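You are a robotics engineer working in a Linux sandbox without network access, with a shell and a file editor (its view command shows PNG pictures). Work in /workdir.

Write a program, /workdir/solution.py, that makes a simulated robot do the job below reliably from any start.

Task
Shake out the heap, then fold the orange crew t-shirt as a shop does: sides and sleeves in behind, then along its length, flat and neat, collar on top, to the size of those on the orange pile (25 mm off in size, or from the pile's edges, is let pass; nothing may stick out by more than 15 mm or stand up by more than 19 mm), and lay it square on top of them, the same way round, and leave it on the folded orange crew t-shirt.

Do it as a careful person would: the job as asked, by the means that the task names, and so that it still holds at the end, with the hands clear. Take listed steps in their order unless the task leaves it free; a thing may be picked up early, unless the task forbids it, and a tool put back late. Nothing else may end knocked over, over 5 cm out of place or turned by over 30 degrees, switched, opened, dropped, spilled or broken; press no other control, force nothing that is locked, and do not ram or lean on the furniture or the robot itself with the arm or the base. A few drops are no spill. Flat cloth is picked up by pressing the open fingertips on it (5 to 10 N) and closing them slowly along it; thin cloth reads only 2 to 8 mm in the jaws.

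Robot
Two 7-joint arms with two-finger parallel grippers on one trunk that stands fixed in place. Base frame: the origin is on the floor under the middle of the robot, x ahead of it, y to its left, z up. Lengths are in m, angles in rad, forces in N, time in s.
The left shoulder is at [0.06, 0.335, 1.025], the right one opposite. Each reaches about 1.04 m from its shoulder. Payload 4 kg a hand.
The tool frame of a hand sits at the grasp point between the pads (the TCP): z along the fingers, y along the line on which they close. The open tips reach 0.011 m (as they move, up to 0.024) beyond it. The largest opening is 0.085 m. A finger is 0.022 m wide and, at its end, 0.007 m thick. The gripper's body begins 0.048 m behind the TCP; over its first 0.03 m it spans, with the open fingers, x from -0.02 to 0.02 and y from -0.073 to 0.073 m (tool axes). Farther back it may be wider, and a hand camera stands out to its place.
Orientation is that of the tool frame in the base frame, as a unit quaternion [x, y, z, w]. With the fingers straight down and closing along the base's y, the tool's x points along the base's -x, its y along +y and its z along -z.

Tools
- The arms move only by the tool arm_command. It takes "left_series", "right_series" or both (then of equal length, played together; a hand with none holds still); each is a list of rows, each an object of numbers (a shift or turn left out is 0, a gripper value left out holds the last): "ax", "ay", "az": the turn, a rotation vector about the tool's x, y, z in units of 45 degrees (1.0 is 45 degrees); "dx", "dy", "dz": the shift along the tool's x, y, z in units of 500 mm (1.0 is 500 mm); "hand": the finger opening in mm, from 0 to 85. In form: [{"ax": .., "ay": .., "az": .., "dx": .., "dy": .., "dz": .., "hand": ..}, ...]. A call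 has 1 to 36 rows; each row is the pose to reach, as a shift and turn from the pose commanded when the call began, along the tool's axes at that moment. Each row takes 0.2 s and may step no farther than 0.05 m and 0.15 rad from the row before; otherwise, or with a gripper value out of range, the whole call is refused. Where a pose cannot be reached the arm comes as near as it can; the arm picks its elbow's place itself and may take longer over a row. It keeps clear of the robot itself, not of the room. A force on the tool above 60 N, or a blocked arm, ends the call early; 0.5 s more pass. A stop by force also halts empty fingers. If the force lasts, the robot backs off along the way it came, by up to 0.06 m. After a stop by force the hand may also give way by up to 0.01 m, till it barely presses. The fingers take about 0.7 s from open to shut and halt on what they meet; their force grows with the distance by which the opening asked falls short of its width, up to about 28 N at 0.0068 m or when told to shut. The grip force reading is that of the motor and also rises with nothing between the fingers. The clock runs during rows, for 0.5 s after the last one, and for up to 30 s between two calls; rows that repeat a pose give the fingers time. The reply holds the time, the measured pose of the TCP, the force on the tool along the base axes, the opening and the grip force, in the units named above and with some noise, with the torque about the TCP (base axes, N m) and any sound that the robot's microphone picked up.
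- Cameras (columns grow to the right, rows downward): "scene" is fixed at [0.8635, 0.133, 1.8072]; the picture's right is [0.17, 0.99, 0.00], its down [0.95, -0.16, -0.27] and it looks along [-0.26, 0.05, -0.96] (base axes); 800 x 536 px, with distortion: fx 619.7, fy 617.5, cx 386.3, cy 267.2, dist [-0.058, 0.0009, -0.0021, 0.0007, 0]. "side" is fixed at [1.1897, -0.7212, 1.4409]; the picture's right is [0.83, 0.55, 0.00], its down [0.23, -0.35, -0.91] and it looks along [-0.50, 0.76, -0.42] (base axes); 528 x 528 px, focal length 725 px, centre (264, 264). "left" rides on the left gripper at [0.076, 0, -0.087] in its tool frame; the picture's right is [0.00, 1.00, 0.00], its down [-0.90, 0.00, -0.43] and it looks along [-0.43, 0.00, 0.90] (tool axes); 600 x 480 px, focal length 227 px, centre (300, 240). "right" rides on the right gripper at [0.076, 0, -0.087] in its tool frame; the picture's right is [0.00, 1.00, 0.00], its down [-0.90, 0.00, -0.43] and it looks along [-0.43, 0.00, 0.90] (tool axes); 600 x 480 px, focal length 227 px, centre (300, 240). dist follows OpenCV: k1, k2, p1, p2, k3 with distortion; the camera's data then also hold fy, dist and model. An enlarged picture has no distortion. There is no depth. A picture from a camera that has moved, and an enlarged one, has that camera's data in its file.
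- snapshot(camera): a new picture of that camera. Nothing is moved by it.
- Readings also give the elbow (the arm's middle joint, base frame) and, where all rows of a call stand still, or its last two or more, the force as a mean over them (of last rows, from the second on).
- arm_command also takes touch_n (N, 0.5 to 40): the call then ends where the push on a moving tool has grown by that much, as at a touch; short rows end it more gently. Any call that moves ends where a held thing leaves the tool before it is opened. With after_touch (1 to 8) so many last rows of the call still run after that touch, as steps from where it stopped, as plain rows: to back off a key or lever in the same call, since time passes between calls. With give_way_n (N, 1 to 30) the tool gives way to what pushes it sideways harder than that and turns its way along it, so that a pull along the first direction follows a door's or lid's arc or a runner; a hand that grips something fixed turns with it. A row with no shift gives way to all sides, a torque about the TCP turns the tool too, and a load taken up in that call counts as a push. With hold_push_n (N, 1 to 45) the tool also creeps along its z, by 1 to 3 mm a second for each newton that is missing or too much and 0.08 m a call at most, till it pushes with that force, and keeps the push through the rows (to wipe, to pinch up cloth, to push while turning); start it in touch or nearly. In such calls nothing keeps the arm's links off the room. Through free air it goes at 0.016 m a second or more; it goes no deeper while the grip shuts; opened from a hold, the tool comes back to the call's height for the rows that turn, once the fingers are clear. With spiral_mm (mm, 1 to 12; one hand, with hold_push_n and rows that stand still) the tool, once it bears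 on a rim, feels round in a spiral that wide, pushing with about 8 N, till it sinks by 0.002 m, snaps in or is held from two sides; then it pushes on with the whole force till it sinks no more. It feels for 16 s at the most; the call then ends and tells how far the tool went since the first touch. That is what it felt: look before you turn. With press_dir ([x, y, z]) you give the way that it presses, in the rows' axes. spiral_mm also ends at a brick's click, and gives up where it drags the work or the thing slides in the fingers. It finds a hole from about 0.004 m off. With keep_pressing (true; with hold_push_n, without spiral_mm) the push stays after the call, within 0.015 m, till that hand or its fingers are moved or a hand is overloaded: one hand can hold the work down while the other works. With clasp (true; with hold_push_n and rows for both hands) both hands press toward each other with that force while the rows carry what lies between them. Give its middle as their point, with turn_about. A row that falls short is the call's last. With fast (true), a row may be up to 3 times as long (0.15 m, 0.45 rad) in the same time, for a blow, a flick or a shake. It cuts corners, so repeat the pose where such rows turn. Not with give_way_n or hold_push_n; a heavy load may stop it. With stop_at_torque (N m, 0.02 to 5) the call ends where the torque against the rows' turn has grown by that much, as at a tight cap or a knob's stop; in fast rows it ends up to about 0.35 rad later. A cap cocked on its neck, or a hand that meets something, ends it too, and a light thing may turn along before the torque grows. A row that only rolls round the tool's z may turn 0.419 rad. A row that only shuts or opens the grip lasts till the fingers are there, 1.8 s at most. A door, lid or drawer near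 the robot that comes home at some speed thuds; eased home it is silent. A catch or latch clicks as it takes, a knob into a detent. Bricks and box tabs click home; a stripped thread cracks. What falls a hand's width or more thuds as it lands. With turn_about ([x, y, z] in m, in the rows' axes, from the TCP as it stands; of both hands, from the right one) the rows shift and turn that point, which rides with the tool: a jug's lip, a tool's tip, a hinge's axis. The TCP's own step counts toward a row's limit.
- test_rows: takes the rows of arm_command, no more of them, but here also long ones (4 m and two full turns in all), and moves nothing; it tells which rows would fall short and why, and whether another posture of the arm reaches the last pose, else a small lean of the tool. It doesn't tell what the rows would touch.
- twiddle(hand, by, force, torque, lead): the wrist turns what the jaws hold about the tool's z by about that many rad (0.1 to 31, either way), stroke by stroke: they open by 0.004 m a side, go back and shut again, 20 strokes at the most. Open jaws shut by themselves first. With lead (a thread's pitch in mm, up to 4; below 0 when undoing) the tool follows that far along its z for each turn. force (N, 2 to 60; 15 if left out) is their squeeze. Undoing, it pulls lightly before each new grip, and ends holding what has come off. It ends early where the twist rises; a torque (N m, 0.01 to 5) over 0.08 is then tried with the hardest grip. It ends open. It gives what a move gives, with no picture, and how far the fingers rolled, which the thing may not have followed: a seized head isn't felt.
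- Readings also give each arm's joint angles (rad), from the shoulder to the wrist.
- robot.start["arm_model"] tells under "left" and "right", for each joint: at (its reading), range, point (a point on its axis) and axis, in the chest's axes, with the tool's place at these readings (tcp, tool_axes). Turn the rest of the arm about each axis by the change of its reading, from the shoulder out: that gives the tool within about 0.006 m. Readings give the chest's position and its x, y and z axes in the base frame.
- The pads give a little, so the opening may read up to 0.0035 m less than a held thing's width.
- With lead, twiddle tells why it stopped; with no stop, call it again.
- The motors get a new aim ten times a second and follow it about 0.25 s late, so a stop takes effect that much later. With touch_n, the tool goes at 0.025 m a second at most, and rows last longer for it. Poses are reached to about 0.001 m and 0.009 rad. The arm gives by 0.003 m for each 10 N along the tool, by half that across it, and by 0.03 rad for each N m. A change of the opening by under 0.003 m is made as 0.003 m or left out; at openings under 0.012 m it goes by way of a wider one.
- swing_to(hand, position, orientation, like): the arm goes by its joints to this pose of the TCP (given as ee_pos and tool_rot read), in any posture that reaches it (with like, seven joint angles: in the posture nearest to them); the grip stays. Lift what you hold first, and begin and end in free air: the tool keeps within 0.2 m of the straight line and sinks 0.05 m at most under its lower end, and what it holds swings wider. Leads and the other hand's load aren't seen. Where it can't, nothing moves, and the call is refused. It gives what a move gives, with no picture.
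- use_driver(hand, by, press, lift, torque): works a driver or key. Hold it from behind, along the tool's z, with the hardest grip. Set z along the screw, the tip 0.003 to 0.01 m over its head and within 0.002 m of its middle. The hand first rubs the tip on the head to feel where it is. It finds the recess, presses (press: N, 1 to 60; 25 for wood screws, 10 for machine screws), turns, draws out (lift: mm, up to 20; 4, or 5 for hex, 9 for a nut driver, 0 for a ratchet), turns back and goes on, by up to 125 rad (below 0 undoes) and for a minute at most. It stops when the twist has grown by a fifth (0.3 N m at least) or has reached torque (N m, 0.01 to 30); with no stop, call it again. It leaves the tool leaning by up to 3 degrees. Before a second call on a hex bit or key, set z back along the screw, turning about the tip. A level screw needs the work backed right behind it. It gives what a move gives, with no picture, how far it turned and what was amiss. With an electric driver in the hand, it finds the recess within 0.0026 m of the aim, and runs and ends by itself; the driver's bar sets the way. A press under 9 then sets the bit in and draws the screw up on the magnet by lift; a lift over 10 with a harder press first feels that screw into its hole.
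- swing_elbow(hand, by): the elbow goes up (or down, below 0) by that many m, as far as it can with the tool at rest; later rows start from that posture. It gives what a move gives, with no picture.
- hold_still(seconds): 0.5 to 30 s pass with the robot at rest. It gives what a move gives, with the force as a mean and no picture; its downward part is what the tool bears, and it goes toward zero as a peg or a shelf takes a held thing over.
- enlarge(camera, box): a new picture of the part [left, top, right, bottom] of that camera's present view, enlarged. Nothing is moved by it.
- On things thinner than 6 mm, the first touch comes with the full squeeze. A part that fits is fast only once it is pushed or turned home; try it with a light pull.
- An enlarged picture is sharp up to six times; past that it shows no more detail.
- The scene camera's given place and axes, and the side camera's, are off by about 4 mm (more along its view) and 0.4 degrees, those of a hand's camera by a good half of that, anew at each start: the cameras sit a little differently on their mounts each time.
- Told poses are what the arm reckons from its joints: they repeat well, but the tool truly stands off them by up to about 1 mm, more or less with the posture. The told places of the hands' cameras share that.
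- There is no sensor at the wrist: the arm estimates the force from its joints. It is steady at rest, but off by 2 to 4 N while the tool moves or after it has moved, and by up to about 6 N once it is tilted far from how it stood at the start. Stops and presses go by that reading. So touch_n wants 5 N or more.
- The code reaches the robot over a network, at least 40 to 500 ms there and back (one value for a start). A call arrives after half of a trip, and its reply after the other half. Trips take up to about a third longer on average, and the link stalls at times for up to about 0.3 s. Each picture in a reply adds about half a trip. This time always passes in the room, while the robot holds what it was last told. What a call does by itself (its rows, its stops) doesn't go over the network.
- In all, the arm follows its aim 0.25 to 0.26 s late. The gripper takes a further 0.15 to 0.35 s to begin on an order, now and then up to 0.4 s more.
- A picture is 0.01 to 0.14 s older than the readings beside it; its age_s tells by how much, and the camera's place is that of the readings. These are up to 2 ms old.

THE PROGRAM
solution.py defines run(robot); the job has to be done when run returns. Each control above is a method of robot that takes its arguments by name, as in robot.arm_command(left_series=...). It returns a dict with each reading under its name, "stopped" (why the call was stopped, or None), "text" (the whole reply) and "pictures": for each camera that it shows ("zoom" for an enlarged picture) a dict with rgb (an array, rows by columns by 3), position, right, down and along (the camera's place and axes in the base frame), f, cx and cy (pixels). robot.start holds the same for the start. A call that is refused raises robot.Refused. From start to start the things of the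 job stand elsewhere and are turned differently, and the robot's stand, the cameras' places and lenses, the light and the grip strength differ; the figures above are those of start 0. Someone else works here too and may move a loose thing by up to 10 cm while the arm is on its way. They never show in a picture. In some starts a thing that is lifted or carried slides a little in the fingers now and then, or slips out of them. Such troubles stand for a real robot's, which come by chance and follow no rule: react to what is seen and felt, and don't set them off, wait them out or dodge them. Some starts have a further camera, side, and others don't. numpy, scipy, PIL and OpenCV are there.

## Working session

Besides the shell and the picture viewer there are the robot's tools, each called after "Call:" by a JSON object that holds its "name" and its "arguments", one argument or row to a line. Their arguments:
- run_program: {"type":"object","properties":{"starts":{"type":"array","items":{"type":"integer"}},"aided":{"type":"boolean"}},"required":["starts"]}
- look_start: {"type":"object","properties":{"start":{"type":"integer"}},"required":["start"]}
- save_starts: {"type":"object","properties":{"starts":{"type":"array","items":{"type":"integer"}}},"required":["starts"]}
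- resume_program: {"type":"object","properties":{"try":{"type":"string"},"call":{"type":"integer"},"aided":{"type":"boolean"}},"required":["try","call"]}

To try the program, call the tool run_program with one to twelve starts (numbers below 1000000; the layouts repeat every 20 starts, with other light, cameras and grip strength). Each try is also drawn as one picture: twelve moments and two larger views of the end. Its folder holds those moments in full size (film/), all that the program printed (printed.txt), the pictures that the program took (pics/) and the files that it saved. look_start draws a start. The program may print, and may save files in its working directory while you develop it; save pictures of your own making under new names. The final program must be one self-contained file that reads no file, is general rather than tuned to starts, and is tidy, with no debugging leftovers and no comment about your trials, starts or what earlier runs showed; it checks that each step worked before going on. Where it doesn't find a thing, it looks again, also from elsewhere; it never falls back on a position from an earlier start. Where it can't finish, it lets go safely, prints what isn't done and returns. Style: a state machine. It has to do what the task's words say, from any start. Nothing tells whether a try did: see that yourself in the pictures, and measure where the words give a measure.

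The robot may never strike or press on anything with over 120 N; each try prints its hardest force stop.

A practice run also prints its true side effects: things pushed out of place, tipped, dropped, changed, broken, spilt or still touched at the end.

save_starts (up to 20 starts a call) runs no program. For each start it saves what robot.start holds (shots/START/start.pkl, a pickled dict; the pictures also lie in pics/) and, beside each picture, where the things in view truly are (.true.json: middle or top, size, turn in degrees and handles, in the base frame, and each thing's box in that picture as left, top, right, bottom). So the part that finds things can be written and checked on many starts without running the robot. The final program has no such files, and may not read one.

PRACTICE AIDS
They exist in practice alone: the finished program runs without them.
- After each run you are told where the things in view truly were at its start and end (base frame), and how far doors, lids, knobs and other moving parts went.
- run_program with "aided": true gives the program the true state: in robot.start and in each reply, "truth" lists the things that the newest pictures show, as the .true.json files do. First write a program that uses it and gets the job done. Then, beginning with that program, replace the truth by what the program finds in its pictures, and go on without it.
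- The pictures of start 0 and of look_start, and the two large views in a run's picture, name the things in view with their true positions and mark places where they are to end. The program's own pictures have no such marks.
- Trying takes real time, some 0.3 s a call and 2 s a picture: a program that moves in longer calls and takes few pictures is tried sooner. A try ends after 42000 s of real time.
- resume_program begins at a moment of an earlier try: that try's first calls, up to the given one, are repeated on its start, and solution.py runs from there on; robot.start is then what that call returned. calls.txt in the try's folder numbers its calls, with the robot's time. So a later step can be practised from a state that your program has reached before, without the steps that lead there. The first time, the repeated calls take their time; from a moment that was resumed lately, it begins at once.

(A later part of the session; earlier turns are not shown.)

```bash
cd /workdir && cat dev/lib.py && cat dev/e5.py
```

```text
import numpy as np, cv2, json, time, re
from scipy.spatial.transform import Rotation as Rot
HANDS=('left','right')
OTHER={'left':'right','right':'left'}
SIDE={'left':1.0,'right':-1.0}
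SHOULDER={h:np.array([0.06,0.335*SIDE[h],1.025]) for h in HANDS}
UPPER,FORE,WRIST,TIP=0.4208,0.3143,0.3095,0.024
TABLE=0.74
UP=np.array([0,0,1.0])
def unit(v):
    v=np.asarray(v,float); return v/np.linalg.norm(v)
def aim(yaw=0.0,tilt=0.0):
    return Rot.from_euler('ZYX',[yaw,-tilt,np.pi])
def radial(h,p):
    return np.arctan2(p[1]-SHOULDER[h][1],p[0]-SHOULDER[h][0])
def in_reach(h,tip,z,arm=0.725):
    w=tip-(WRIST+TIP)*z-SHOULDER[h]; d=np.linalg.norm(w)
    if d>arm or d<0.27: return False
    u=w/d; up=unit(UP-u*u[2])
    a=np.arccos(np.clip((d*d+FORE**2-UPPER**2)/(2*d*FORE),-1,1))
    return (np.cos(a)*u-np.sin(a)*up)@z>np.cos(1.97)
def reach(h,p): return np.linalg.norm(np.asarray(p)-SHOULDER[h])
def leaned(h,tip,r):
    z=r.apply(UP); arm=np.interp(tip[2],[0.82,1.1],[0.725,0.70])
    arm=max(arm,min(0.7335,np.linalg.norm(tip-SHOULDER[h])-WRIST-TIP+0.006))
    if in_reach(h,tip,z,arm): return r
    u=unit(tip-SHOULDER[h]); axis=unit(np.cross(z,u)+1e-9); lo,hi=0.0,np.arccos(min(z@u,1.0))
    side=np.cross(axis,z)
    for a in np.arange(0.1,hi,0.1):
        if in_reach(h,tip,z*np.cos(a)+side*np.sin(a),arm): hi=a; break
        lo=a
    for _ in range(7):
        a=(lo+hi)/2
        if in_reach(h,tip,z*np.cos(a)+side*np.sin(a),arm): hi=a
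        else: lo=a
    return Rot.from_rotvec(axis*hi)*r
def pinch_aim(h,p,yaw=None,tilt=0.0):
    p=np.array(p,float); rad=radial(h,p)
    if yaw is None: yaw=rad
    for k in np.linspace(0,1,6):
        y=yaw+(rad-yaw)*k
        for t in np.arange(tilt,0.75+0.35*k,0.02):
            if in_reach(h,p,aim(y,t).apply(UP),0.718): return aim(y,t)
    return aim(rad,1.1)
class Bot:
    def __init__(s,robot):
        s.robot=robot; s.last=robot.start; s.f=open('log.txt','a'); s.w0=time.time(); s.calls=0; s.tl=[]
    def log(s,*a):
        print(*[np.round(x,3).tolist() if isinstance(x,(np.ndarray,float)) else x for x in a],file=s.f,flush=True)
    def pos(s,h): return np.array(s.last[h+'_ee_pos'])
    def rot(s,h): return Rot.from_quat(s.last[h+'_tool_rot'])
    def tip(s,h): return s.pos(h)+TIP*s.rot(h).apply(UP)
    def gap(s,h): return s.last[h+'_finger_gap']
    def force(s,h): return np.array(s.last[h+'_ft_force'])
    def truth(s,name='orange crew t-shirt'):
        for t in s.last.get('truth') or []:
            if t['name']==name: s.__dict__['_t'+name]=t; break
        return s.__dict__.get('_t'+name)
    def keys(s):
        t=s.truth(); return np.array(t['own_corners']+[t['neck']])
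    def rows(s,h,poses):
        p0,r0=s.pos(h),s.rot(h).inv(); out=[]
        for p,r,g in poses:
            d=r0.apply(p-TIP*r.apply(UP)-p0)/0.5; a=(r0*r).as_rotvec()/(np.pi/4)
            row=dict(zip(('dx','dy','dz','ax','ay','az'),map(float,(*d,*a))))
            if g is not None: row['hand']=float(g)
            out.append(row)
        return out
    def play(s,paths,tag='',**kw):
        n=max(map(len,paths.values())); paths={h:p+[p[-1]]*(n-len(p)) for h,p in paths.items()}; k=3 if kw.get('fast') else 1
        for attempt in range(6):
            a={h+'_series':s.rows(h,p[:36]) for h,p in paths.items()}; done=min(36,n)
            s.last=s.robot.arm_command(**a,**kw); s.calls+=1
            s.say('%s[%d]'%(tag,done))
            if s.last['stopped']:
                if 'passed its limit' in s.last['stopped'] or 'blocked' in s.last['stopped']: raise RuntimeError('hard stop')
                break
            m=re.search(r'out of reach.*?row (\d+)',s.last['text'])
            if m: done=int(m.group(1))
            if done>=n:
                if 'hold_push_n' not in kw and max(np.linalg.norm(s.tip(h)-p[-1][0]) for h,p in paths.items())>0.06: raise RuntimeError('short')
                break
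            if m: done=min(done+1,n-1)
            paths=s.safe({h:p[done:] for h,p in paths.items()},0.0495*k,0.148*k); n=max(map(len,paths.values()))
        else: raise RuntimeError('short again')
        return s.last
    def plan(s,ways,step=0.047,turn=0.14):
        n=max(map(len,ways.values())); fine={}
        state={h:(s.tip(h),s.rot(h),None) for h in ways}
        out={h:[] for h in ways}
        for i in range(n):
            goal={}; st=step
            for h,w in ways.items():
                p,r,g=state[h]
                x=tuple(w[i])+(None,)*4 if i<len(w) else (None,)*4
                goal[h]=(p if x[0] is None else np.array(x[0],float),r if x[1] is None else x[1],g if x[2] is None else x[2])
                if x[3]: st=x[3]
            ts=np.linspace(0,1,25)
            def at(h,t):
                p,r,_=state[h]; q,u,g=goal[h]; c=p+(q-p)*t
                c=SHOULDER[h]+(c-SHOULDER[h])*min(1,1.06/reach(h,c))
                return c,leaned(h,c,r*Rot.from_rotvec((r.inv()*u).as_rotvec()*t)),g
            cost=np.zeros(24)
            for h in ways:
                ps=[at(h,t) for t in ts]
                tcp=np.array([p-TIP*r.apply(UP) for p,r,_ in ps])
                cost=np.maximum(cost,np.linalg.norm(np.diff(tcp,axis=0),axis=1)/st)
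                cost=np.maximum(cost,[(a[1].inv()*b[1]).magnitude()/turn for a,b in zip(ps,ps[1:])])
            cum=np.r_[0,np.cumsum(cost+1e-6)]; m=max(1,int(np.ceil(cum[-1]-0.01)))
            for t in np.interp(np.arange(1,m+1)/m*cum[-1],cum,ts):
                for h in ways: out[h].append(at(h,t))
            state=goal
        return out
    def safe(s,paths,step,turn):
        prev={h:(s.tip(h),s.rot(h)) for h in paths}; out={h:[] for h in paths}
        for i in range(len(next(iter(paths.values())))):
            m=1
            for h in paths:
                (p,r),(q,u,_)=prev[h],paths[h][i]
                m=max(m,int(np.ceil(max(np.linalg.norm(q-TIP*u.apply(UP)-p+TIP*r.apply(UP))/step,(r.inv()*u).magnitude()/turn))))
            for h in paths:
                (p,r),(q,u,g)=prev[h],paths[h][i]
                out[h]+=[(p+(q-p)*k/m,r*Rot.from_rotvec((r.inv()*u).as_rotvec()*k/m),g) for k in range(1,m+1)]
                prev[h]=(q,u)
        return out
    def go(s,tag,step=0.047,kw={},**ways):
        k=3 if step>0.05 or any(len(x)>3 and x[3] and x[3]>0.05 for w in ways.values() for x in w) else 1
        if k==3: kw=dict(kw,fast=True)
        return s.play(s.safe(s.plan(ways,step,0.135*(2.2 if k==3 else 1)),0.0495*k,0.148*k),tag,**kw)
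    def snap(s,*cs):
        for c in cs:
            if c=='side' and 'side' not in s.robot.start['pictures']: continue
            r=s.robot.snapshot(camera=c); s.calls+=1; s.log('  snap',c,'call',s.calls)
        return r['pictures'].get(c)
    def zoom(s,c,box):
        r=s.robot.enlarge(camera=c,box=box); s.calls+=1; s.log('  zoom',c,'call',s.calls); return r['pictures']['zoom']
    def say(s,tag=''):
        l=s.last
        s.log('#%d'%s.calls,tag,'t',l['time'],'wall %d'%(time.time()-s.w0),*[x for h in HANDS for x in (h[0].upper(),s.tip(h),round(s.gap(h)*1000,1),l[h+'_grasp_force'],l[h+'_ft_force'])])
        for line in l['text'].split('\n'):
            if 'joints allow' not in line and (': ' not in line[:48] or 'reach' in line or 'stop' in line or 'sound' in line): s.log('     !',line[:230])
        s.log('     J',np.round(l['left_joint angles'],1),np.round(l['right_joint angles'],1))
        if s.truth(): s.log('     K',s.keys(),s.truth()['lies_open'],s.truth()['top_z'])
    def pinch(s,tag,spots,width=45,push=7,style=0,z=None,step=0.1):
        """spots: hand -> (xy, rotation)"""
        z=TABLE if z is None else z
        low={h:np.array([p[0],p[1],z+0.011*np.hypot(*r.apply(UP)[:2])]) for h,(p,r) in spots.items()}
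        s.go(tag+' over',step=step,**{h:[(np.r_[low[h][:2],max(s.tip(h)[2]-0.35,z+0.08)],spots[h][1],width),(low[h]+0.03*UP,),(low[h]+0.003*UP,None,None,0.016)] for h in spots})
        press=unit(np.mean([s.rot(h).inv().apply(-UP) for h in spots],0))
        if style==0: gs=[width]*2+list(np.arange(width-10,13,-10))+[0]
        elif style==1: gs=[width]*2+[0]
        else: gs=[width]*2+list(np.arange(width-10,13,-10))+[0]*3
        for k in range(3):
            wig=0.0007 if style==2 else 0
            s.play({h:[(s.tip(h)+wig*(i%2)*s.rot(h).apply([0,1,0]),s.rot(h),g) for i,g in enumerate(gs)] for h in spots},tag+' pinch',**({} if DRY else dict(hold_push_n=push,press_dir=press.tolist())))
            if not s.last['stopped']: break
            w=max(s.gap(h) for h in spots)*1000
            gs=list(np.arange(w-10,13,-10))+[0]
DRY=False
LOOK={'left':[0.49,0.14,1.29],'right':[0.49,-0.2,1.29]}
def ready(b):
    for h in ('right','left'): swing(b,h)
def swing(b,h):
        r=aim(0,0.35); p=np.array(LOOK[h])-TIP*r.apply(UP)
        b.last=b.robot.swing_to(hand=h,position=p.tolist(),orientation=r.as_quat().tolist(),like=[-SIDE[h]*radial(h,p),0.1,0,1.0,0,1.65,0]); b.calls+=1; b.say('swing')
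def look(b,hands=HANDS,first=None):
    b.go('look',step=0.13,**{h:(first[h] if first else [])+[(LOOK[h],aim(0,0.35),85)] for h in hands})
    for h in hands:
        j=b.last[h+'_joint angles']
        if abs(j[2])>0.55 or abs(j[4])>0.9 or j[1]<0:
            try: swing(b,h)
            except b.robot.Refused as e: b.log('refused',e)
    b.snap(*hands)
def shake(b,hands,kind,n=2):
    if not kind: return
    paths={}
    for h in hands:
        p,r=b.tip(h),b.rot(h); paths[h]=[]
        for k in [0.5,1,0.5,0]*n+[0]:
            if kind=='v':
                q=Rot.from_rotvec([0,0.26*k,0]); paths[h].append((SHOULDER[h]+q.apply(p-SHOULDER[h]),q*r,None))
            else: paths[h].append((p+k*np.array([-0.16,0,-0.03]),r,None))
    b.play(b.safe(paths,0.149,0.44),'shake',fast=True)
VAR={ # first, second point, shake, width, push, style, lay2, side, end yaw
620:('corner','hem','v',45,7,0,'edge','S',0),554:('corner','sleeve','h',35,7,2,'fling','T',1),
544:('corner','sleeve','',45,9,1,'slow','S',0),669:('corner','sleeve','v',55,7,2,'fling','T',0),
588:('corner','hem','h',45,9,2,'edge','T',1),540:('corner','hem','',35,6,0,'away','S',1),
610:('top','low','v',45,7,2,'edge','S',0),597:('top','low','h',45,7,1,'away','T',0),
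595:('corner','sleeve','v',35,9,1,'fling','S',1),568:('corner','neck','v',55,9,0,'edge','S',0),
683:('corner','neck','h',45,5,2,'away','T',0),646:('corner','sleeve','v',45,7,0,'slow','T',1)}
YC=-0.13; WALL=7800
def jig(b,h,gs):
    return [(b.tip(h)+0.001*(i%2)*UP,None,g) for i,g in enumerate(gs)]
PARK={'left':([0.55,0.42,1.05],aim(0,0.3),85),'right':([0.5,-0.56,1.05],aim(-0.2,0.3),85)}
def run(robot):
    b=Bot(robot); b.say('start')
    v=VAR[round(robot.start['pictures']['scene']['f'])]; b.log(*v)
    try: body(b,*v)
    except Exception as e:
        import traceback; b.log(traceback.format_exc()); print('error',e)
        b.snap('scene','side','left','right')
def held(b,h):
    if DRY: return
    if b.gap(h)<0.0007: raise RuntimeError('nothing in '+h)
def hang(b,h,L,sh,first=()):
    """h holds; hang, shake and lay the low end on the table at the other hand's side"""
    s=SIDE[h]; o=OTHER[h]; y0=YC-s*(0.2 if h=='right' else 0.12)
    ways={h:[(b.tip(h)+0.08*UP,None,None,0.04)]*(not first)+list(first)+[([0.6,y0+s*0.1,min(TABLE+L+0.1,1.62)],aim(-0.4*s,0.9))]}
    b.go('hang',step=0.12,**ways); held(b,h)
    shake(b,[h],sh,1)
    L=b.tip(h)[2]-b.keys()[:4,2].min() if not DRY else L
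    b.log('L',L); top=min(TABLE+L,1.62); run=min(L-0.2,0.42)
    b.go('trail',step=0.09,**{h:[([0.62,y0-s*0.03,top+0.02],),([0.62,y0+s*run,top-run],aim(0,0.3))],o:[(),([0.5,y0-s*0.1,1.05],aim(0,0.3),85)]})
    b.snap(o,'scene')
def body(b,first,second,sh,width,push,style,lay2,side,eyaw):
    def late():
        if time.time()-b.w0>WALL: raise RuntimeError('wall time')
    ready(b); b.snap('left','right')
    t=b.truth(); c=np.array(t['centre'])
    b.go('park',step=0.13,left=[PARK['left']],right=[([c[0],c[1],TABLE+0.24],aim(0.4,0.1))])
    if first=='top':
        g=np.array([c[0],c[1],t['top_z']-0.06+0.15*DRY])
        b.go('heap',right=[(g,),(g+0.001*UP,None,0),(g,),(g+0.001*UP,),(g,)]); i0=None
    else:
        i0=int(np.argmax(np.linalg.norm((b.keys()[:4]-c)[:,:2],axis=1))); k=b.keys()[i0]; p=k[:2]+0.012*unit((c-k)[:2])
        b.pinch('corner',{'right':(p,pinch_aim('right',[*p,TABLE]))},45,7,style)
    hang(b,'right',0.5 if first=='top' else 0.78,sh)
    def take(h,which):
        K=b.keys(); o=OTHER[h]
        i={'low':int(np.argmax(SIDE[h]*K[:4,1])),'hem':int(np.argmax(SIDE[h]*K[:2,1])),'sleeve':3 if i0!=3 else 2,'neck':4}[which]
        k=K[i].copy()
        if DRY: k=np.array([0.62,YC+SIDE[h]*0.15,TABLE])
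        b.log('take',i,k); p=k[:2]+0.012*unit((b.tip(o)-k)[:2])
        if k[2]>TABLE+0.03 or np.linalg.norm((b.tip(o)-k)[:2])<0.2: return False
        b.pinch('take',{h:(p,pinch_aim(h,[*p,TABLE]))},45,7,style); return True
    if second=='neck':
        b.go('drop',step=0.08,right=[([0.62,-0.45,TABLE+0.06],aim(0,0.3))]); b.go('let go',right=jig(b,'right',[50,50,50])+[PARK['right']]); b.snap('scene')
        if not take('left','neck'): raise RuntimeError('neck')
        b.go('hang',step=0.12,left=[(b.tip('left')+0.08*UP,None,None,0.04),([0.6,YC,1.55],aim(-0.4,0.9))]); held(b,'left'); shake(b,['left'],sh,2); b.snap('scene','side')
        lay(b,{'left':YC},0.64,'slow')
    else:
        if not take('left',second):
            b.go('more',step=0.08,right=[(b.tip('right')+[0,-0.1,-0.14],)])
            if not take('left',second): raise RuntimeError('second')
        if first=='top':
            b.go('swap',step=0.1,left=[(b.tip('left')+0.1*UP,None,None,0.04)]*4,right=jig(b,'right',[60,60,60])+[PARK['right']])
            hang(b,'left',0.78,sh)
            if not take('right','low'): raise RuntimeError('third')
        d=0.28 if second=='sleeve' else 0.33
        b.go('both',step=0.1,**{h:[(b.tip(h)+0.08*UP,None,None,0.04),([0.62,YC+SIDE[h]*d,1.48 if second=='sleeve' else 1.35],aim(0,0.6))] for h in HANDS})
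        for h in HANDS: held(b,h)
        d=taut(b,0.1)
        b.snap('scene','side'); shake(b,HANDS,sh,2 if second=='sleeve' else 1)
        if second=='sleeve': lay(b,{h:YC+SIDE[h]*d for h in HANDS},0.56,lay2,0.52)
        else: lay(b,{h:YC-0.02+SIDE[h]*min(d,0.34) for h in HANDS},0.48,'slow',0.46)
    late()
    t=b.truth(); K=b.keys()
    if second!='sleeve' or t['lies_open']<0.8:
        if DRY: K[:2]=[[0.45,0.2,0.92],[0.8,-0.05,0.92]]
        il=int(K[1,1]>K[0,1]); idx={'left':il,'right':1-il}
        if K[:2,2].min()<0.73 or np.linalg.norm(K[0]-K[1])<0.12: raise RuntimeError('hem corners not to be had')
        sp={}
        for h in HANDS:
            k=K[idx[h]]; p=k[:2]+0.012*unit((K[1-idx[h]]-k)[:2])+0.012*unit((np.array(t['centre'])-k)[:2])
            p=SHOULDER[h][:2]+unit(p-SHOULDER[h][:2])*min(1.0,np.linalg.norm(p-SHOULDER[h][:2])); sp[h]=(p,pinch_aim(h,[*p,TABLE],0.0))
        if np.linalg.norm(K[0]-K[1])<0.2:
            b.go('clear',step=0.13,right=[PARK['right']]); b.pinch('hem',{'left':sp['left']},width,push,style)
            b.go('aside',step=0.08,left=[(b.tip('left')+[0,0.15,0.12],)]); p=b.keys()[idx['right']][:2]+0.012*unit((np.array(b.truth()['centre'])-b.keys()[idx['right']])[:2])
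            sp={'right':(p,pinch_aim('right',[*p,TABLE],0.0))}
        b.pinch('hem',sp,width,push,style); b.snap('left','right')
        b.go('hem up',step=0.12,**{h:[(b.tip(h)+0.08*UP,None,None,0.04),([0.62,YC+SIDE[h]*0.2,1.5],aim(0,0.7))] for h in HANDS})
        b.snap('scene')
        for h in HANDS: held(b,h)
        d=taut(b,0.07); shake(b,HANDS,sh or 'v'); b.snap('scene','side')
        lay(b,{h:YC+SIDE[h]*d for h in HANDS},0.66,lay2 if second!='sleeve' else 'edge')
    late()
    b.zoom('right',[150,20,450,290])
    K=b.keys()
    if DRY: K=np.array([[1.0,0.11,0],[1.0,-0.37,0],[0.52,-0.45,0],[0.52,0.19,0],[0.39,-0.13,0]])
    K=K[:,:2]; o=(K[0]+K[1])/2; u=unit(K[4]-o); v=np.array([-u[1],u[0]]); v=v*np.sign(v[1]); L=(K[4]-o)@u
    uv=np.c_[(K-o)@u,(K-o)@v]; b.log('frame',o,u,'L',L,'keys',uv)
    hem={h:uv[:2][np.argmax(SIDE[h]*uv[:2,1])]+[0.02,-SIDE[h]*0.015] for h in HANDS}
    for h in HANDS: hem[h][0]=max(hem[h][0],o[0]-0.97)
    slv={h:uv[2:4][np.argmax(SIDE[h]*uv[2:4,1])]+[-0.025,-SIDE[h]*0.02] for h in HANDS}
    W=lambda q:o+q[0]*u+q[1]*v
    def fold(tag,jobs,land=0.012,high=0.7,yaw=0.0):
        jobs={h:j for h,j in jobs.items() if np.linalg.norm(j[0]-SHOULDER[h][:2])<1.01 and np.linalg.norm(j[1]-SHOULDER[h][:2])<1.02 and abs(j[0][1]-YC)>0.15}
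        if not jobs: return
        b.pinch(tag,{h:(j[0],pinch_aim(h,[*j[0],TABLE],yaw) if SIDE[h]*(j[0][1]-YC)>0 else pinch_aim(h,[*j[0],TABLE],None,0.75)) for h,j in jobs.items()},width,push,style)
        ways={}
        for h,(p,q) in jobs.items():
            R=np.linalg.norm(q-p)/2
            ways[h]=[([*(p+(q-p)*(1-np.cos(a))/2),TABLE+land*a/np.pi+0.006+high*R*np.sin(a)],None,None,0.045) for a in np.linspace(0,np.pi,7)[1:]]
        b.go(tag+' arc',**ways); b.snap('scene',*jobs)
        b.go(tag+' off',**{h:jig(b,h,[35,35,35])+[(b.tip(h)+0.09*UP,)] for h in jobs}); b.snap('scene')
    mir=lambda q,h:(W(q),W([q[0],SIDE[h]*0.29-q[1]]))
    if side=='S':
        for h in HANDS: fold('side',{h:mir(hem[h],h),OTHER[h]:mir(slv[OTHER[h]],OTHER[h])})
    else:
        for h in HANDS:
            far,near=(hem,slv) if u[0]<0 else (slv,hem)
            b.go('clear',step=0.12,**{g:[([0.55,-0.13+SIDE[g]*0.25,TABLE+0.2],aim(0,0.3))] for g in HANDS})
            fold('side',{h:mir(far[h],h),OTHER[h]:mir(near[h],h)})
    look(b); b.snap('scene','side'); b.zoom('right',[150,20,450,290])
    late()
    a=min(L-0.035,(o[0]-0.425)/max(-u[0],0.1))
    b.pinch('top',{h:(W([a,SIDE[h]*0.122]),pinch_aim(h,[*W([a,SIDE[h]*0.122]),TABLE],SIDE[h]*-0.9*eyaw)) for h in HANDS},width,push,style,TABLE+0.006); b.snap('left','right')
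    P=next((t for t in b.robot.start.get('truth',[]) if t['name']=='orange pile'),dict(top=[0.71,0.42,0.785],yaw=-80))
    c=np.array(P['top']); ang=np.radians(P['yaw']+90); pu=np.array([np.cos(ang),np.sin(ang),0]); pv=np.cross(UP,pu); c[2]+=0.17*DRY
    def at(s,z,t,st=None):
        out={}
        for h in HANDS:
            p=c+s*pu+SIDE[h]*0.122*pv+z*UP; p[2]=min(p[2],1.45)
            while reach(h,p)>1.058: p=p-0.003*pu
            out[h]=(p,aim(ang+(0.3 if h=='right' else -0.1),t),None,st)
        return out
    total=L+0.02; tail=total-0.372-0.015; sh_=-0.186+tail; up=a-tail
    b.go('peel',step=0.09,**{h:[(b.tip(h)+[0.03,0,0.08],None,None,0.04),(b.tip(h)+[0.25,0,0.35],aim(0,0.5)),([0.7,b.tip(h)[1],min(TABLE+a+0.09,1.45)],aim(0,0.7))] for h in HANDS})
    b.snap('scene','side')
    for h in HANDS: held(b,h)
    b.go('over',step=0.07,**{h:[at(sh_,a+0.03,0.9)[h]] for h in HANDS}); b.snap('scene','side')
    b.go('down',step=0.04,**{h:[at(sh_-0.01,a,1.1)[h],at(sh_-0.07,a-0.03,1.0)[h],at(-0.2,up+0.015,0.6)[h]] for h in HANDS}); b.snap('scene','side')
    e=0.186-(total-a)
    b.go('fold',step=0.04,**{h:[at(-0.02,up*0.68,0.6)[h],at(e-0.03,0.09,0.7)[h],at(e,0.025,0.7)[h]] for h in HANDS}); b.snap('scene','side','left','right')
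    b.go('off',**{h:jig(b,h,[40,40,40])+[(b.tip(h)+0.1*UP-0.02*pu,)] for h in HANDS})
    b.go('see',step=0.12,left=[([0.5,c[1],1.15],aim(0,0.3),85)],right=[([0.6,-0.1,1.1],aim(0.3,0.6),85)]); b.snap('scene','side','left'); b.zoom('left',[150,20,450,290])
def taut(b,more):
    y={h:b.tip(h) for h in HANDS}
    b.go('taut',step=0.005,kw=dict(touch_n=5),**{h:[(y[h]+[0,SIDE[h]*(0.01 if DRY else more),0],)] for h in HANDS})
    d=np.linalg.norm(b.tip('left')-b.tip('right'))/2-0.008; b.log('half',d)
    b.go('ease',**{h:[(b.tip(h)-[0,SIDE[h]*0.008,0],)] for h in HANDS})
    return d
def lay(b,ys,L,kind,x1=0.43):
    def at(x,z,t,st=None): return {h:([x,y,max(TABLE+z-(0.17 if DRY and z>0.3 else 0),TABLE+0.02)],aim(0,t),None,st) for h,y in ys.items()}
    if kind=='fling': seq=[at(0.54,L+0.08,0.5,0.07),at(0.88,L+0.02,1.2,0.145),at(0.85,0.3,0.9,0.145),at(x1+0.17,0.1,0.5,0.1),at(x1,0.025,0.2,0.06)]
    elif kind=='slow': seq=[at(0.97,L+0.05,1.3,0.08),at(0.95,L-0.03,1.3,0.05),at(x1,0.025,0.2,0.06)]
    elif kind=='away': seq=[at(0.41,L+0.06,0.3,0.08),at(0.43,L-0.02,0.3,0.05),at(1.02,0.025,0.9,0.06)]
    else: seq=[at(0.36,L+0.06,0.3,0.08),at(0.37,0.35,0.1,0.1),at(0.5,0.12,0.1,0.07),at(0.9,0.06,0.6,0.06),at(1.02,0.025,0.9,0.04)]
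    b.go('lay',**{h:[q[h] for q in seq] for h in ys})
    b.snap('scene')
    b.go('let go',**{h:jig(b,h,[45,45,45])+[(b.tip(h)+[-0.02,0,0.08],)] for h in ys})
    look(b); b.snap('scene','side')
```

```bash
cd /workdir && cat dev/cam.py dev/tops.py dev/montage.py dev/mock0.py dev/kin.py dev/lg.sh; ls runs; ls runs/007_start15 runs/007_start15/pics; ls view | tail -30
```

```text
import cv2, numpy as np, json, pickle
def load(path):
    p=json.load(open(path[:-4]+'.json'))
    p={k:(np.array(v) if isinstance(v,list) else v) for k,v in p.items()}
    p['rgb']=cv2.imread(path)[:,:,::-1].copy()
    return p
def project(p,P):
    d=np.asarray(P,float)-p['position']
    z=d@p['along']; x=d@p['right']/z; y=d@p['down']/z
    if 'dist' in p:
        k1,k2,p1,p2,k3=p['dist']; r=x*x+y*y; s=1+k1*r+k2*r*r+k3*r**3
        x,y=x*s+2*p1*x*y+p2*(r+2*x*x), y*s+p1*(r+2*y*y)+2*p2*x*y
    u=p['f']*x+p['cx']; v=p.get('fy',p['f'])*y+p['cy']
    u=np.where(z>0.02,u,-1e4)
    return np.stack([u,v],-1)
def top(p,z=0.74,x0=0.25,x1=1.35,y0=-0.85,y1=0.95,res=0.002):
    xs=np.arange(x1,x0,-res); ys=np.arange(y1,y0,-res)
    X,Y=np.meshgrid(xs,ys,indexing='ij')
    uv=project(p,np.stack([X,Y,np.full_like(X,z)],-1)).astype(np.float32)
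    return cv2.remap(p['rgb'],uv[...,0],uv[...,1],cv2.INTER_LINEAR)
def grid(im,x1=1.35,y1=0.95,res=0.002):
    im=im.copy()
    for x in np.arange(0,1.5,0.1):
        r=int(round((x1-x)/res)); cv2.line(im,(0,r),(im.shape[1],r),(0,255,0),1); cv2.putText(im,'%.1f'%x,(0,r),0,0.4,(255,255,255))
    for y in np.arange(-1,1,0.1):
        c=int(round((y1-y)/res)); cv2.line(im,(c,0),(c,im.shape[0]),(0,255,0),1); cv2.putText(im,'%.1f'%y,(c,12),0,0.4,(255,255,255))
    return im
import sys,glob,cv2,numpy as np
sys.path.insert(0,'/workdir/dev'); from cam import *
def looks(d,cam='right'):
    out=[]
    for f in sorted(glob.glob(d+'/pics/*_%s.png'%cam)):
        p=load(f)
        if p['position'][2]>1.36 and abs(p['along'][0]+0.09)<0.1 and p['position'][0]<0.6: out.append((f,p))
    return out
def tile(p,label,res=0.002):
    im=top(p,0.745,0.33,1.15,-0.55,0.3,res)[:,:,::-1].copy(); cv2.putText(im,label,(3,14),0,0.5,(255,255,255),1); return im
def sheet(ims,cols,out):
    h,w=ims[0].shape[:2]; ims=ims+[np.zeros_like(ims[0])]*(-len(ims)%cols)
    cv2.imwrite(out,np.vstack([np.hstack(ims[i:i+cols]) for i in range(0,len(ims),cols)]))
if __name__=='__main__':
    n=int(sys.argv[2]); ims=[]
    for d in sys.argv[3:]:
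        L=looks(d)
        if len(L)>n: ims.append(tile(L[n][1],d.split('/')[-1]+' '+L[n][0].split('/')[-1][:3]))
    sheet(ims,4,sys.argv[1])
import cv2, numpy as np, sys
def montage(ims, cols, w=None, labels=None):
    if w:
        ims=[cv2.resize(i,(w,int(i.shape[0]*w/i.shape[1])),interpolation=cv2.INTER_AREA if w<i.shape[1] else cv2.INTER_CUBIC) for i in ims]
    H=max(i.shape[0] for i in ims); W=max(i.shape[1] for i in ims)
    rows=(len(ims)+cols-1)//cols
    out=np.zeros((rows*H,cols*W,3),np.uint8)
    for k,i in enumerate(ims):
        if i.ndim==2: i=cv2.cvtColor(i,cv2.COLOR_GRAY2BGR)
        r,c=divmod(k,cols); out[r*H:r*H+i.shape[0],c*W:c*W+i.shape[1]]=i
        if labels:
            cv2.putText(out,str(labels[k]),(c*W+4,r*H+18),0,0.55,(0,0,0),3)
            cv2.putText(out,str(labels[k]),(c*W+4,r*H+18),0,0.55,(0,255,255),1)
    return out
if __name__=='__main__':
    out,cols,w=sys.argv[1],int(sys.argv[2]),int(sys.argv[3])
    import os; fs=[f for f in sys.argv[4:] if os.path.exists(f)]
    cv2.imwrite(out,montage([cv2.imread(f) for f in fs],cols,w,[f.split('/')[-1][:-4] for f in fs]))
import pickle,sys,numpy as np,os
sys.path.insert(0,'/workdir/dev'); from kin import *
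ns={}; exec(open('/workdir/solution.py').read(),ns)
class R:
    Refused=Exception
    def __init__(s,k):
        s.start=pickle.load(open(f'/workdir/shots/{k}/start.pkl','rb')); s.st=dict(s.start); s.t=0
        s.arm={h:Arm(s.start['arm_model'][h]) for h in ('left','right')}
        s.st['truth']=s.start['truth']=[dict(name='orange crew t-shirt',centre=[0.65,0,0.76],top_z=0.87,lies_open=0.1,neck=[0.7,0,0.75],own_corners=[[0.6,0.03,0.75],[0.68,-0.02,0.745],[0.56,-0.08,0.9],[0.6,0,0.9]])]
    def upd(s,h):
        a=s.arm[h]; p,Rm,_,P=a.fk(a.q); s.st[h+'_ee_pos']=p.tolist(); s.st[h+'_tool_rot']=Rot.from_matrix(Rm).as_quat().tolist(); s.st[h+'_joint angles']=a.q.tolist(); s.st[h+'_elbow']=P[3].tolist()
    def arm_command(s,fast=False,**kw):
        text='a: b'; dur=None
        for h in ('left','right'):
            if h+'_series' not in kw: continue
            rows=kw[h+'_series']; assert 1<=len(rows)<=36; a=s.arm[h]
            if dur is None: dur=np.full(len(rows),0.2)
            p0=np.array(s.st[h+'_ee_pos']); r0=Rot.from_quat(s.st[h+'_tool_rot']); p,r=p0,r0
            for i,x in enumerate(rows):
                q=p0+r0.apply([x['dx']*.5,x['dy']*.5,x['dz']*.5]); u=r0*Rot.from_rotvec(np.array([x['ax'],x['ay'],x['az']])*np.pi/4)
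                k=3 if fast else 1
                assert np.linalg.norm(q-p)<=0.05*k and (r.inv()*u).magnitude()<=0.15*k
                q0=a.q.copy()
                for f in (0.5,1): a.q,ep,er=a.ik(p+(q-p)*f,(r*Rot.from_rotvec((r.inv()*u).as_rotvec()*f)).as_matrix())
                dur[i]=max(dur[i],np.abs(a.q-q0).max()/1.1)
                if ep>0.005 or er>0.03: text+='\n%s out of reach row %d %.3f %.2f'%(h,i,ep,er)
                p,r=q,u
            s.upd(h)
            for x in rows:
                if 'hand' in x: s.st[h+'_finger_gap']=x['hand']/1000
        s.t+=dur.sum()+0.7; s.st['time']=round(s.t,1); s.st['text']=text
        return dict(s.st)
    def swing_to(s,hand,position,orientation,like):
        a=s.arm[hand]; a.q,_,_=a.ik(np.array(position),Rot.from_quat(orientation).as_matrix(),np.array(like,float),80); s.upd(hand); s.t+=7.5; s.st['time']=round(s.t,1); s.st['text']='a: b'; return dict(s.st)
    def snapshot(s,camera): s.t+=0.25; return {'pictures':{camera:None}}
    def enlarge(s,camera,box): return {'pictures':{'zoom':None}}
os.makedirs('/tmp/m',exist_ok=True); os.chdir('/tmp/m')
for k in map(int,sys.argv[1:]):
    if os.path.exists('log.txt'): os.remove('log.txt')
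    r=R(k); ns['run'](r); print(k,round(r.t),'s; shortfalls',open('log.txt').read().count('out of reach'))
import numpy as np
from scipy.spatial.transform import Rotation as Rot
def rodr(a,t):
    K=np.array([[0,-a[2],a[1]],[a[2],0,-a[0]],[-a[1],a[0],0]])
    return np.eye(3)+np.sin(t)*K+(1-np.cos(t))*K@K
class Arm:
    def __init__(s,m,chest=(0,0,1.025)):
        s.at=np.array(m['at']); s.ax=np.array(m['axis']); s.ax/=np.linalg.norm(s.ax,axis=1)[:,None]; s.pt=np.array(m['point'])+chest
        s.rng=np.array(m['range']); s.tcp=np.array(m['tcp'])+chest; s.R=Rot.from_matrix(np.array(m['tool_axes']).T).as_matrix(); s.q=s.at.copy()
    def fk(s,q):
        R=np.eye(3); t=np.zeros(3); A=[];P=[]
        for i in range(7):
            A.append(R@s.ax[i]); P.append(R@s.pt[i]+t)
            Q=rodr(s.ax[i],q[i]-s.at[i]); t=R@(s.pt[i]-Q@s.pt[i])+t; R=R@Q
        p=R@s.tcp+t; A=np.array(A); P=np.array(P)
        return p,R@s.R,np.vstack([np.cross(A,p-P).T,A.T]),P
    def ik(s,p,R,q=None,n=25,W=np.ones(7)):
        q=(s.q if q is None else q).copy()
        for _ in range(n):
            c,C,J,_=s.fk(q); e=np.r_[p-c,Rot.from_matrix(R@C.T).as_rotvec()]
            if np.abs(e).max()<2e-4: break
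            w=W.copy()
            for _ in range(3):
                Jw=J*w; dq=w*(Jw.T@np.linalg.solve(Jw@Jw.T+1e-4*np.eye(6),e))
                hit=((q>=s.rng[:,1]-1e-6)&(dq>0))|((q<=s.rng[:,0]+1e-6)&(dq<0))
                if not hit.any(): break
                w[hit]=0
            dq*=min(1,0.2/max(np.abs(dq).max(),1e-9)); q=np.clip(q+dq,s.rng[:,0],s.rng[:,1])
        c,C,J,_=s.fk(q)
        return q,np.linalg.norm(p-c),Rot.from_matrix(R@C.T).magnitude()
#!/bin/bash
# compact log view
grep -v -e '  snap' -e '  zoom' "$1/log.txt" | sed -e 's/, /,/g' -e 's/\b0\./\./g' -e 's/hand out of reach,approached as far as the arm can//' -e 's/(1 is at the shoulder)//' -e 's/; the commanded pose.*//' | cut -c1-${2:-190}
002_start0
003_start1
003_start2
003_start3
003_start4
003_start7
003_start8
004_start0
004_start1
004_start11
004_start12
004_start13
004_start15
004_start2
004_start4
004_start6
004_start7
004_start8
004_start9
005_start0
005_start1
005_start4
005_start8
006_start0
006_start1
006_start12
006_start8
007_start0
007_start1
007_start11
007_start12
007_start13
007_start15
007_start2
007_start4
007_start6
007_start7
007_start8
007_start9
runs/007_start15:
calls.txt
film
film.png
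log.txt
pics
printed.txt
solution.py

runs/007_start15/pics:
000_left.json
000_left.png
000_right.json
000_right.png
000_scene.json
000_scene.png
000_side.json
000_side.png
005_left.json
005_left.png
006_right.json
006_right.png
016_left.json
016_left.png
017_scene.json
017_scene.png
025_scene.json
025_scene.png
026_side.json
026_side.png
030_scene.json
030_scene.png
034_left.json
034_left.png
035_right.json
035_right.png
036_scene.json
036_scene.png
037_side.json
037_side.png
041_left.json
041_left.png
042_right.json
042_right.png
044_scene.json
044_scene.png
049_scene.json
049_scene.png
050_side.json
050_side.png
053_scene.json
053_scene.png
056_left.json
056_left.png
057_right.json
057_right.png
058_scene.json
058_scene.png
059_side.json
059_side.png
060_zoom.json
060_zoom.png
067_scene.json
067_scene.png
068_left.json
068_left.png
069_right.json
069_right.png
071_scene.json
071_scene.png
078_scene.json
078_scene.png
079_right.json
079_right.png
080_left.json
080_left.png
082_scene.json
082_scene.png
084_left.json
084_left.png
085_right.json
085_right.png
086_scene.json
086_scene.png
087_side.json
087_side.png
088_zoom.json
088_zoom.png
092_left.json
092_left.png
093_right.json
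093_right.png
095_scene.json
095_scene.png
096_side.json
096_side.png
098_scene.json
098_scene.png
099_side.json
099_side.png
101_scene.json
101_scene.png
102_side.json
102_side.png
104_scene.json
104_scene.png
105_side.json
105_side.png
106_left.json
106_left.png
107_right.json
107_right.png
110_scene.json
110_scene.png
111_side.json
111_side.png
112_left.json
112_left.png
113_zoom.json
113_zoom.png
a.png
b.png
c.png
```

View /workdir/runs/007_start15/film.png

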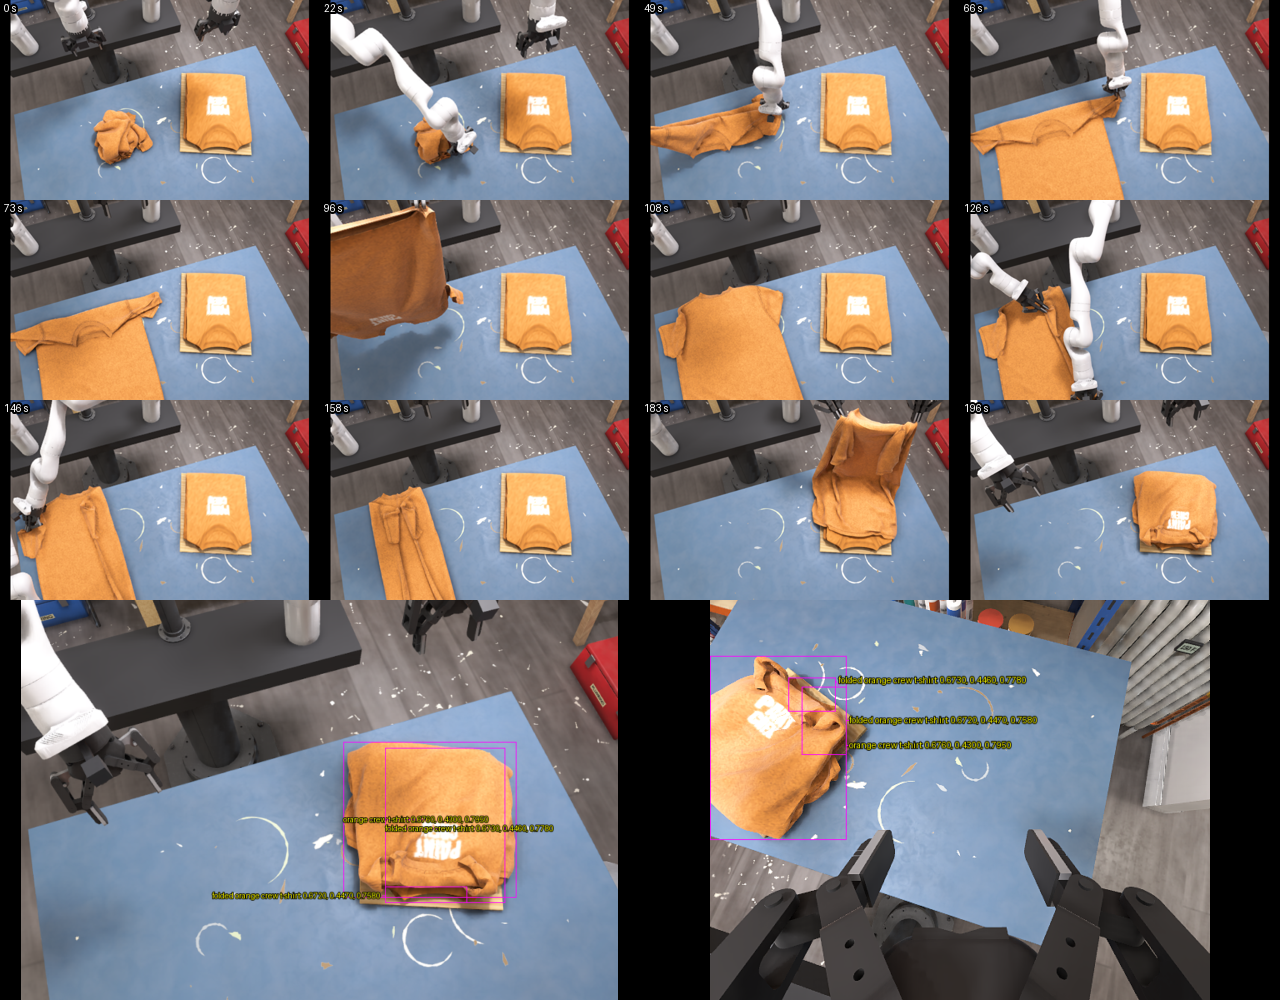

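```bash
cd /workdir && R="runs/007_start0 runs/007_start1 runs/007_start2 runs/007_start4 runs/007_start6 runs/007_start7 runs/007_start8 runs/007_start9 runs/007_start11 runs/007_start12 runs/007_start13 runs/007_start15"; python3 dev/tops.py view/a.png 1 $R; python3 dev/tops.py view/b.png 2 $R; python3 dev/tops.py view/c.png 3 $R; head -c 1500 runs/007_start15/printed.txt; cat runs/007_start15/calls.txt | head -20
```

```text
1 8.5 s swing_to
2 15.9 s swing_to
3 16.2 s snapshot
4 16.5 s snapshot
5 19.4 s arm_command
6 22.0 s arm_command
7 30.4 s arm_command
8 33.2 s arm_command
9 35.7 s arm_command
10 39.0 s arm_command
11 39.2 s snapshot
12 39.5 s snapshot
13 41.6 s arm_command
14 49.4 s arm_command
15 52.8 s arm_command
16 57.0 s arm_command
17 57.9 s arm_command
18 58.1 s snapshot
19 58.4 s snapshot
20 61.0 s arm_command
```

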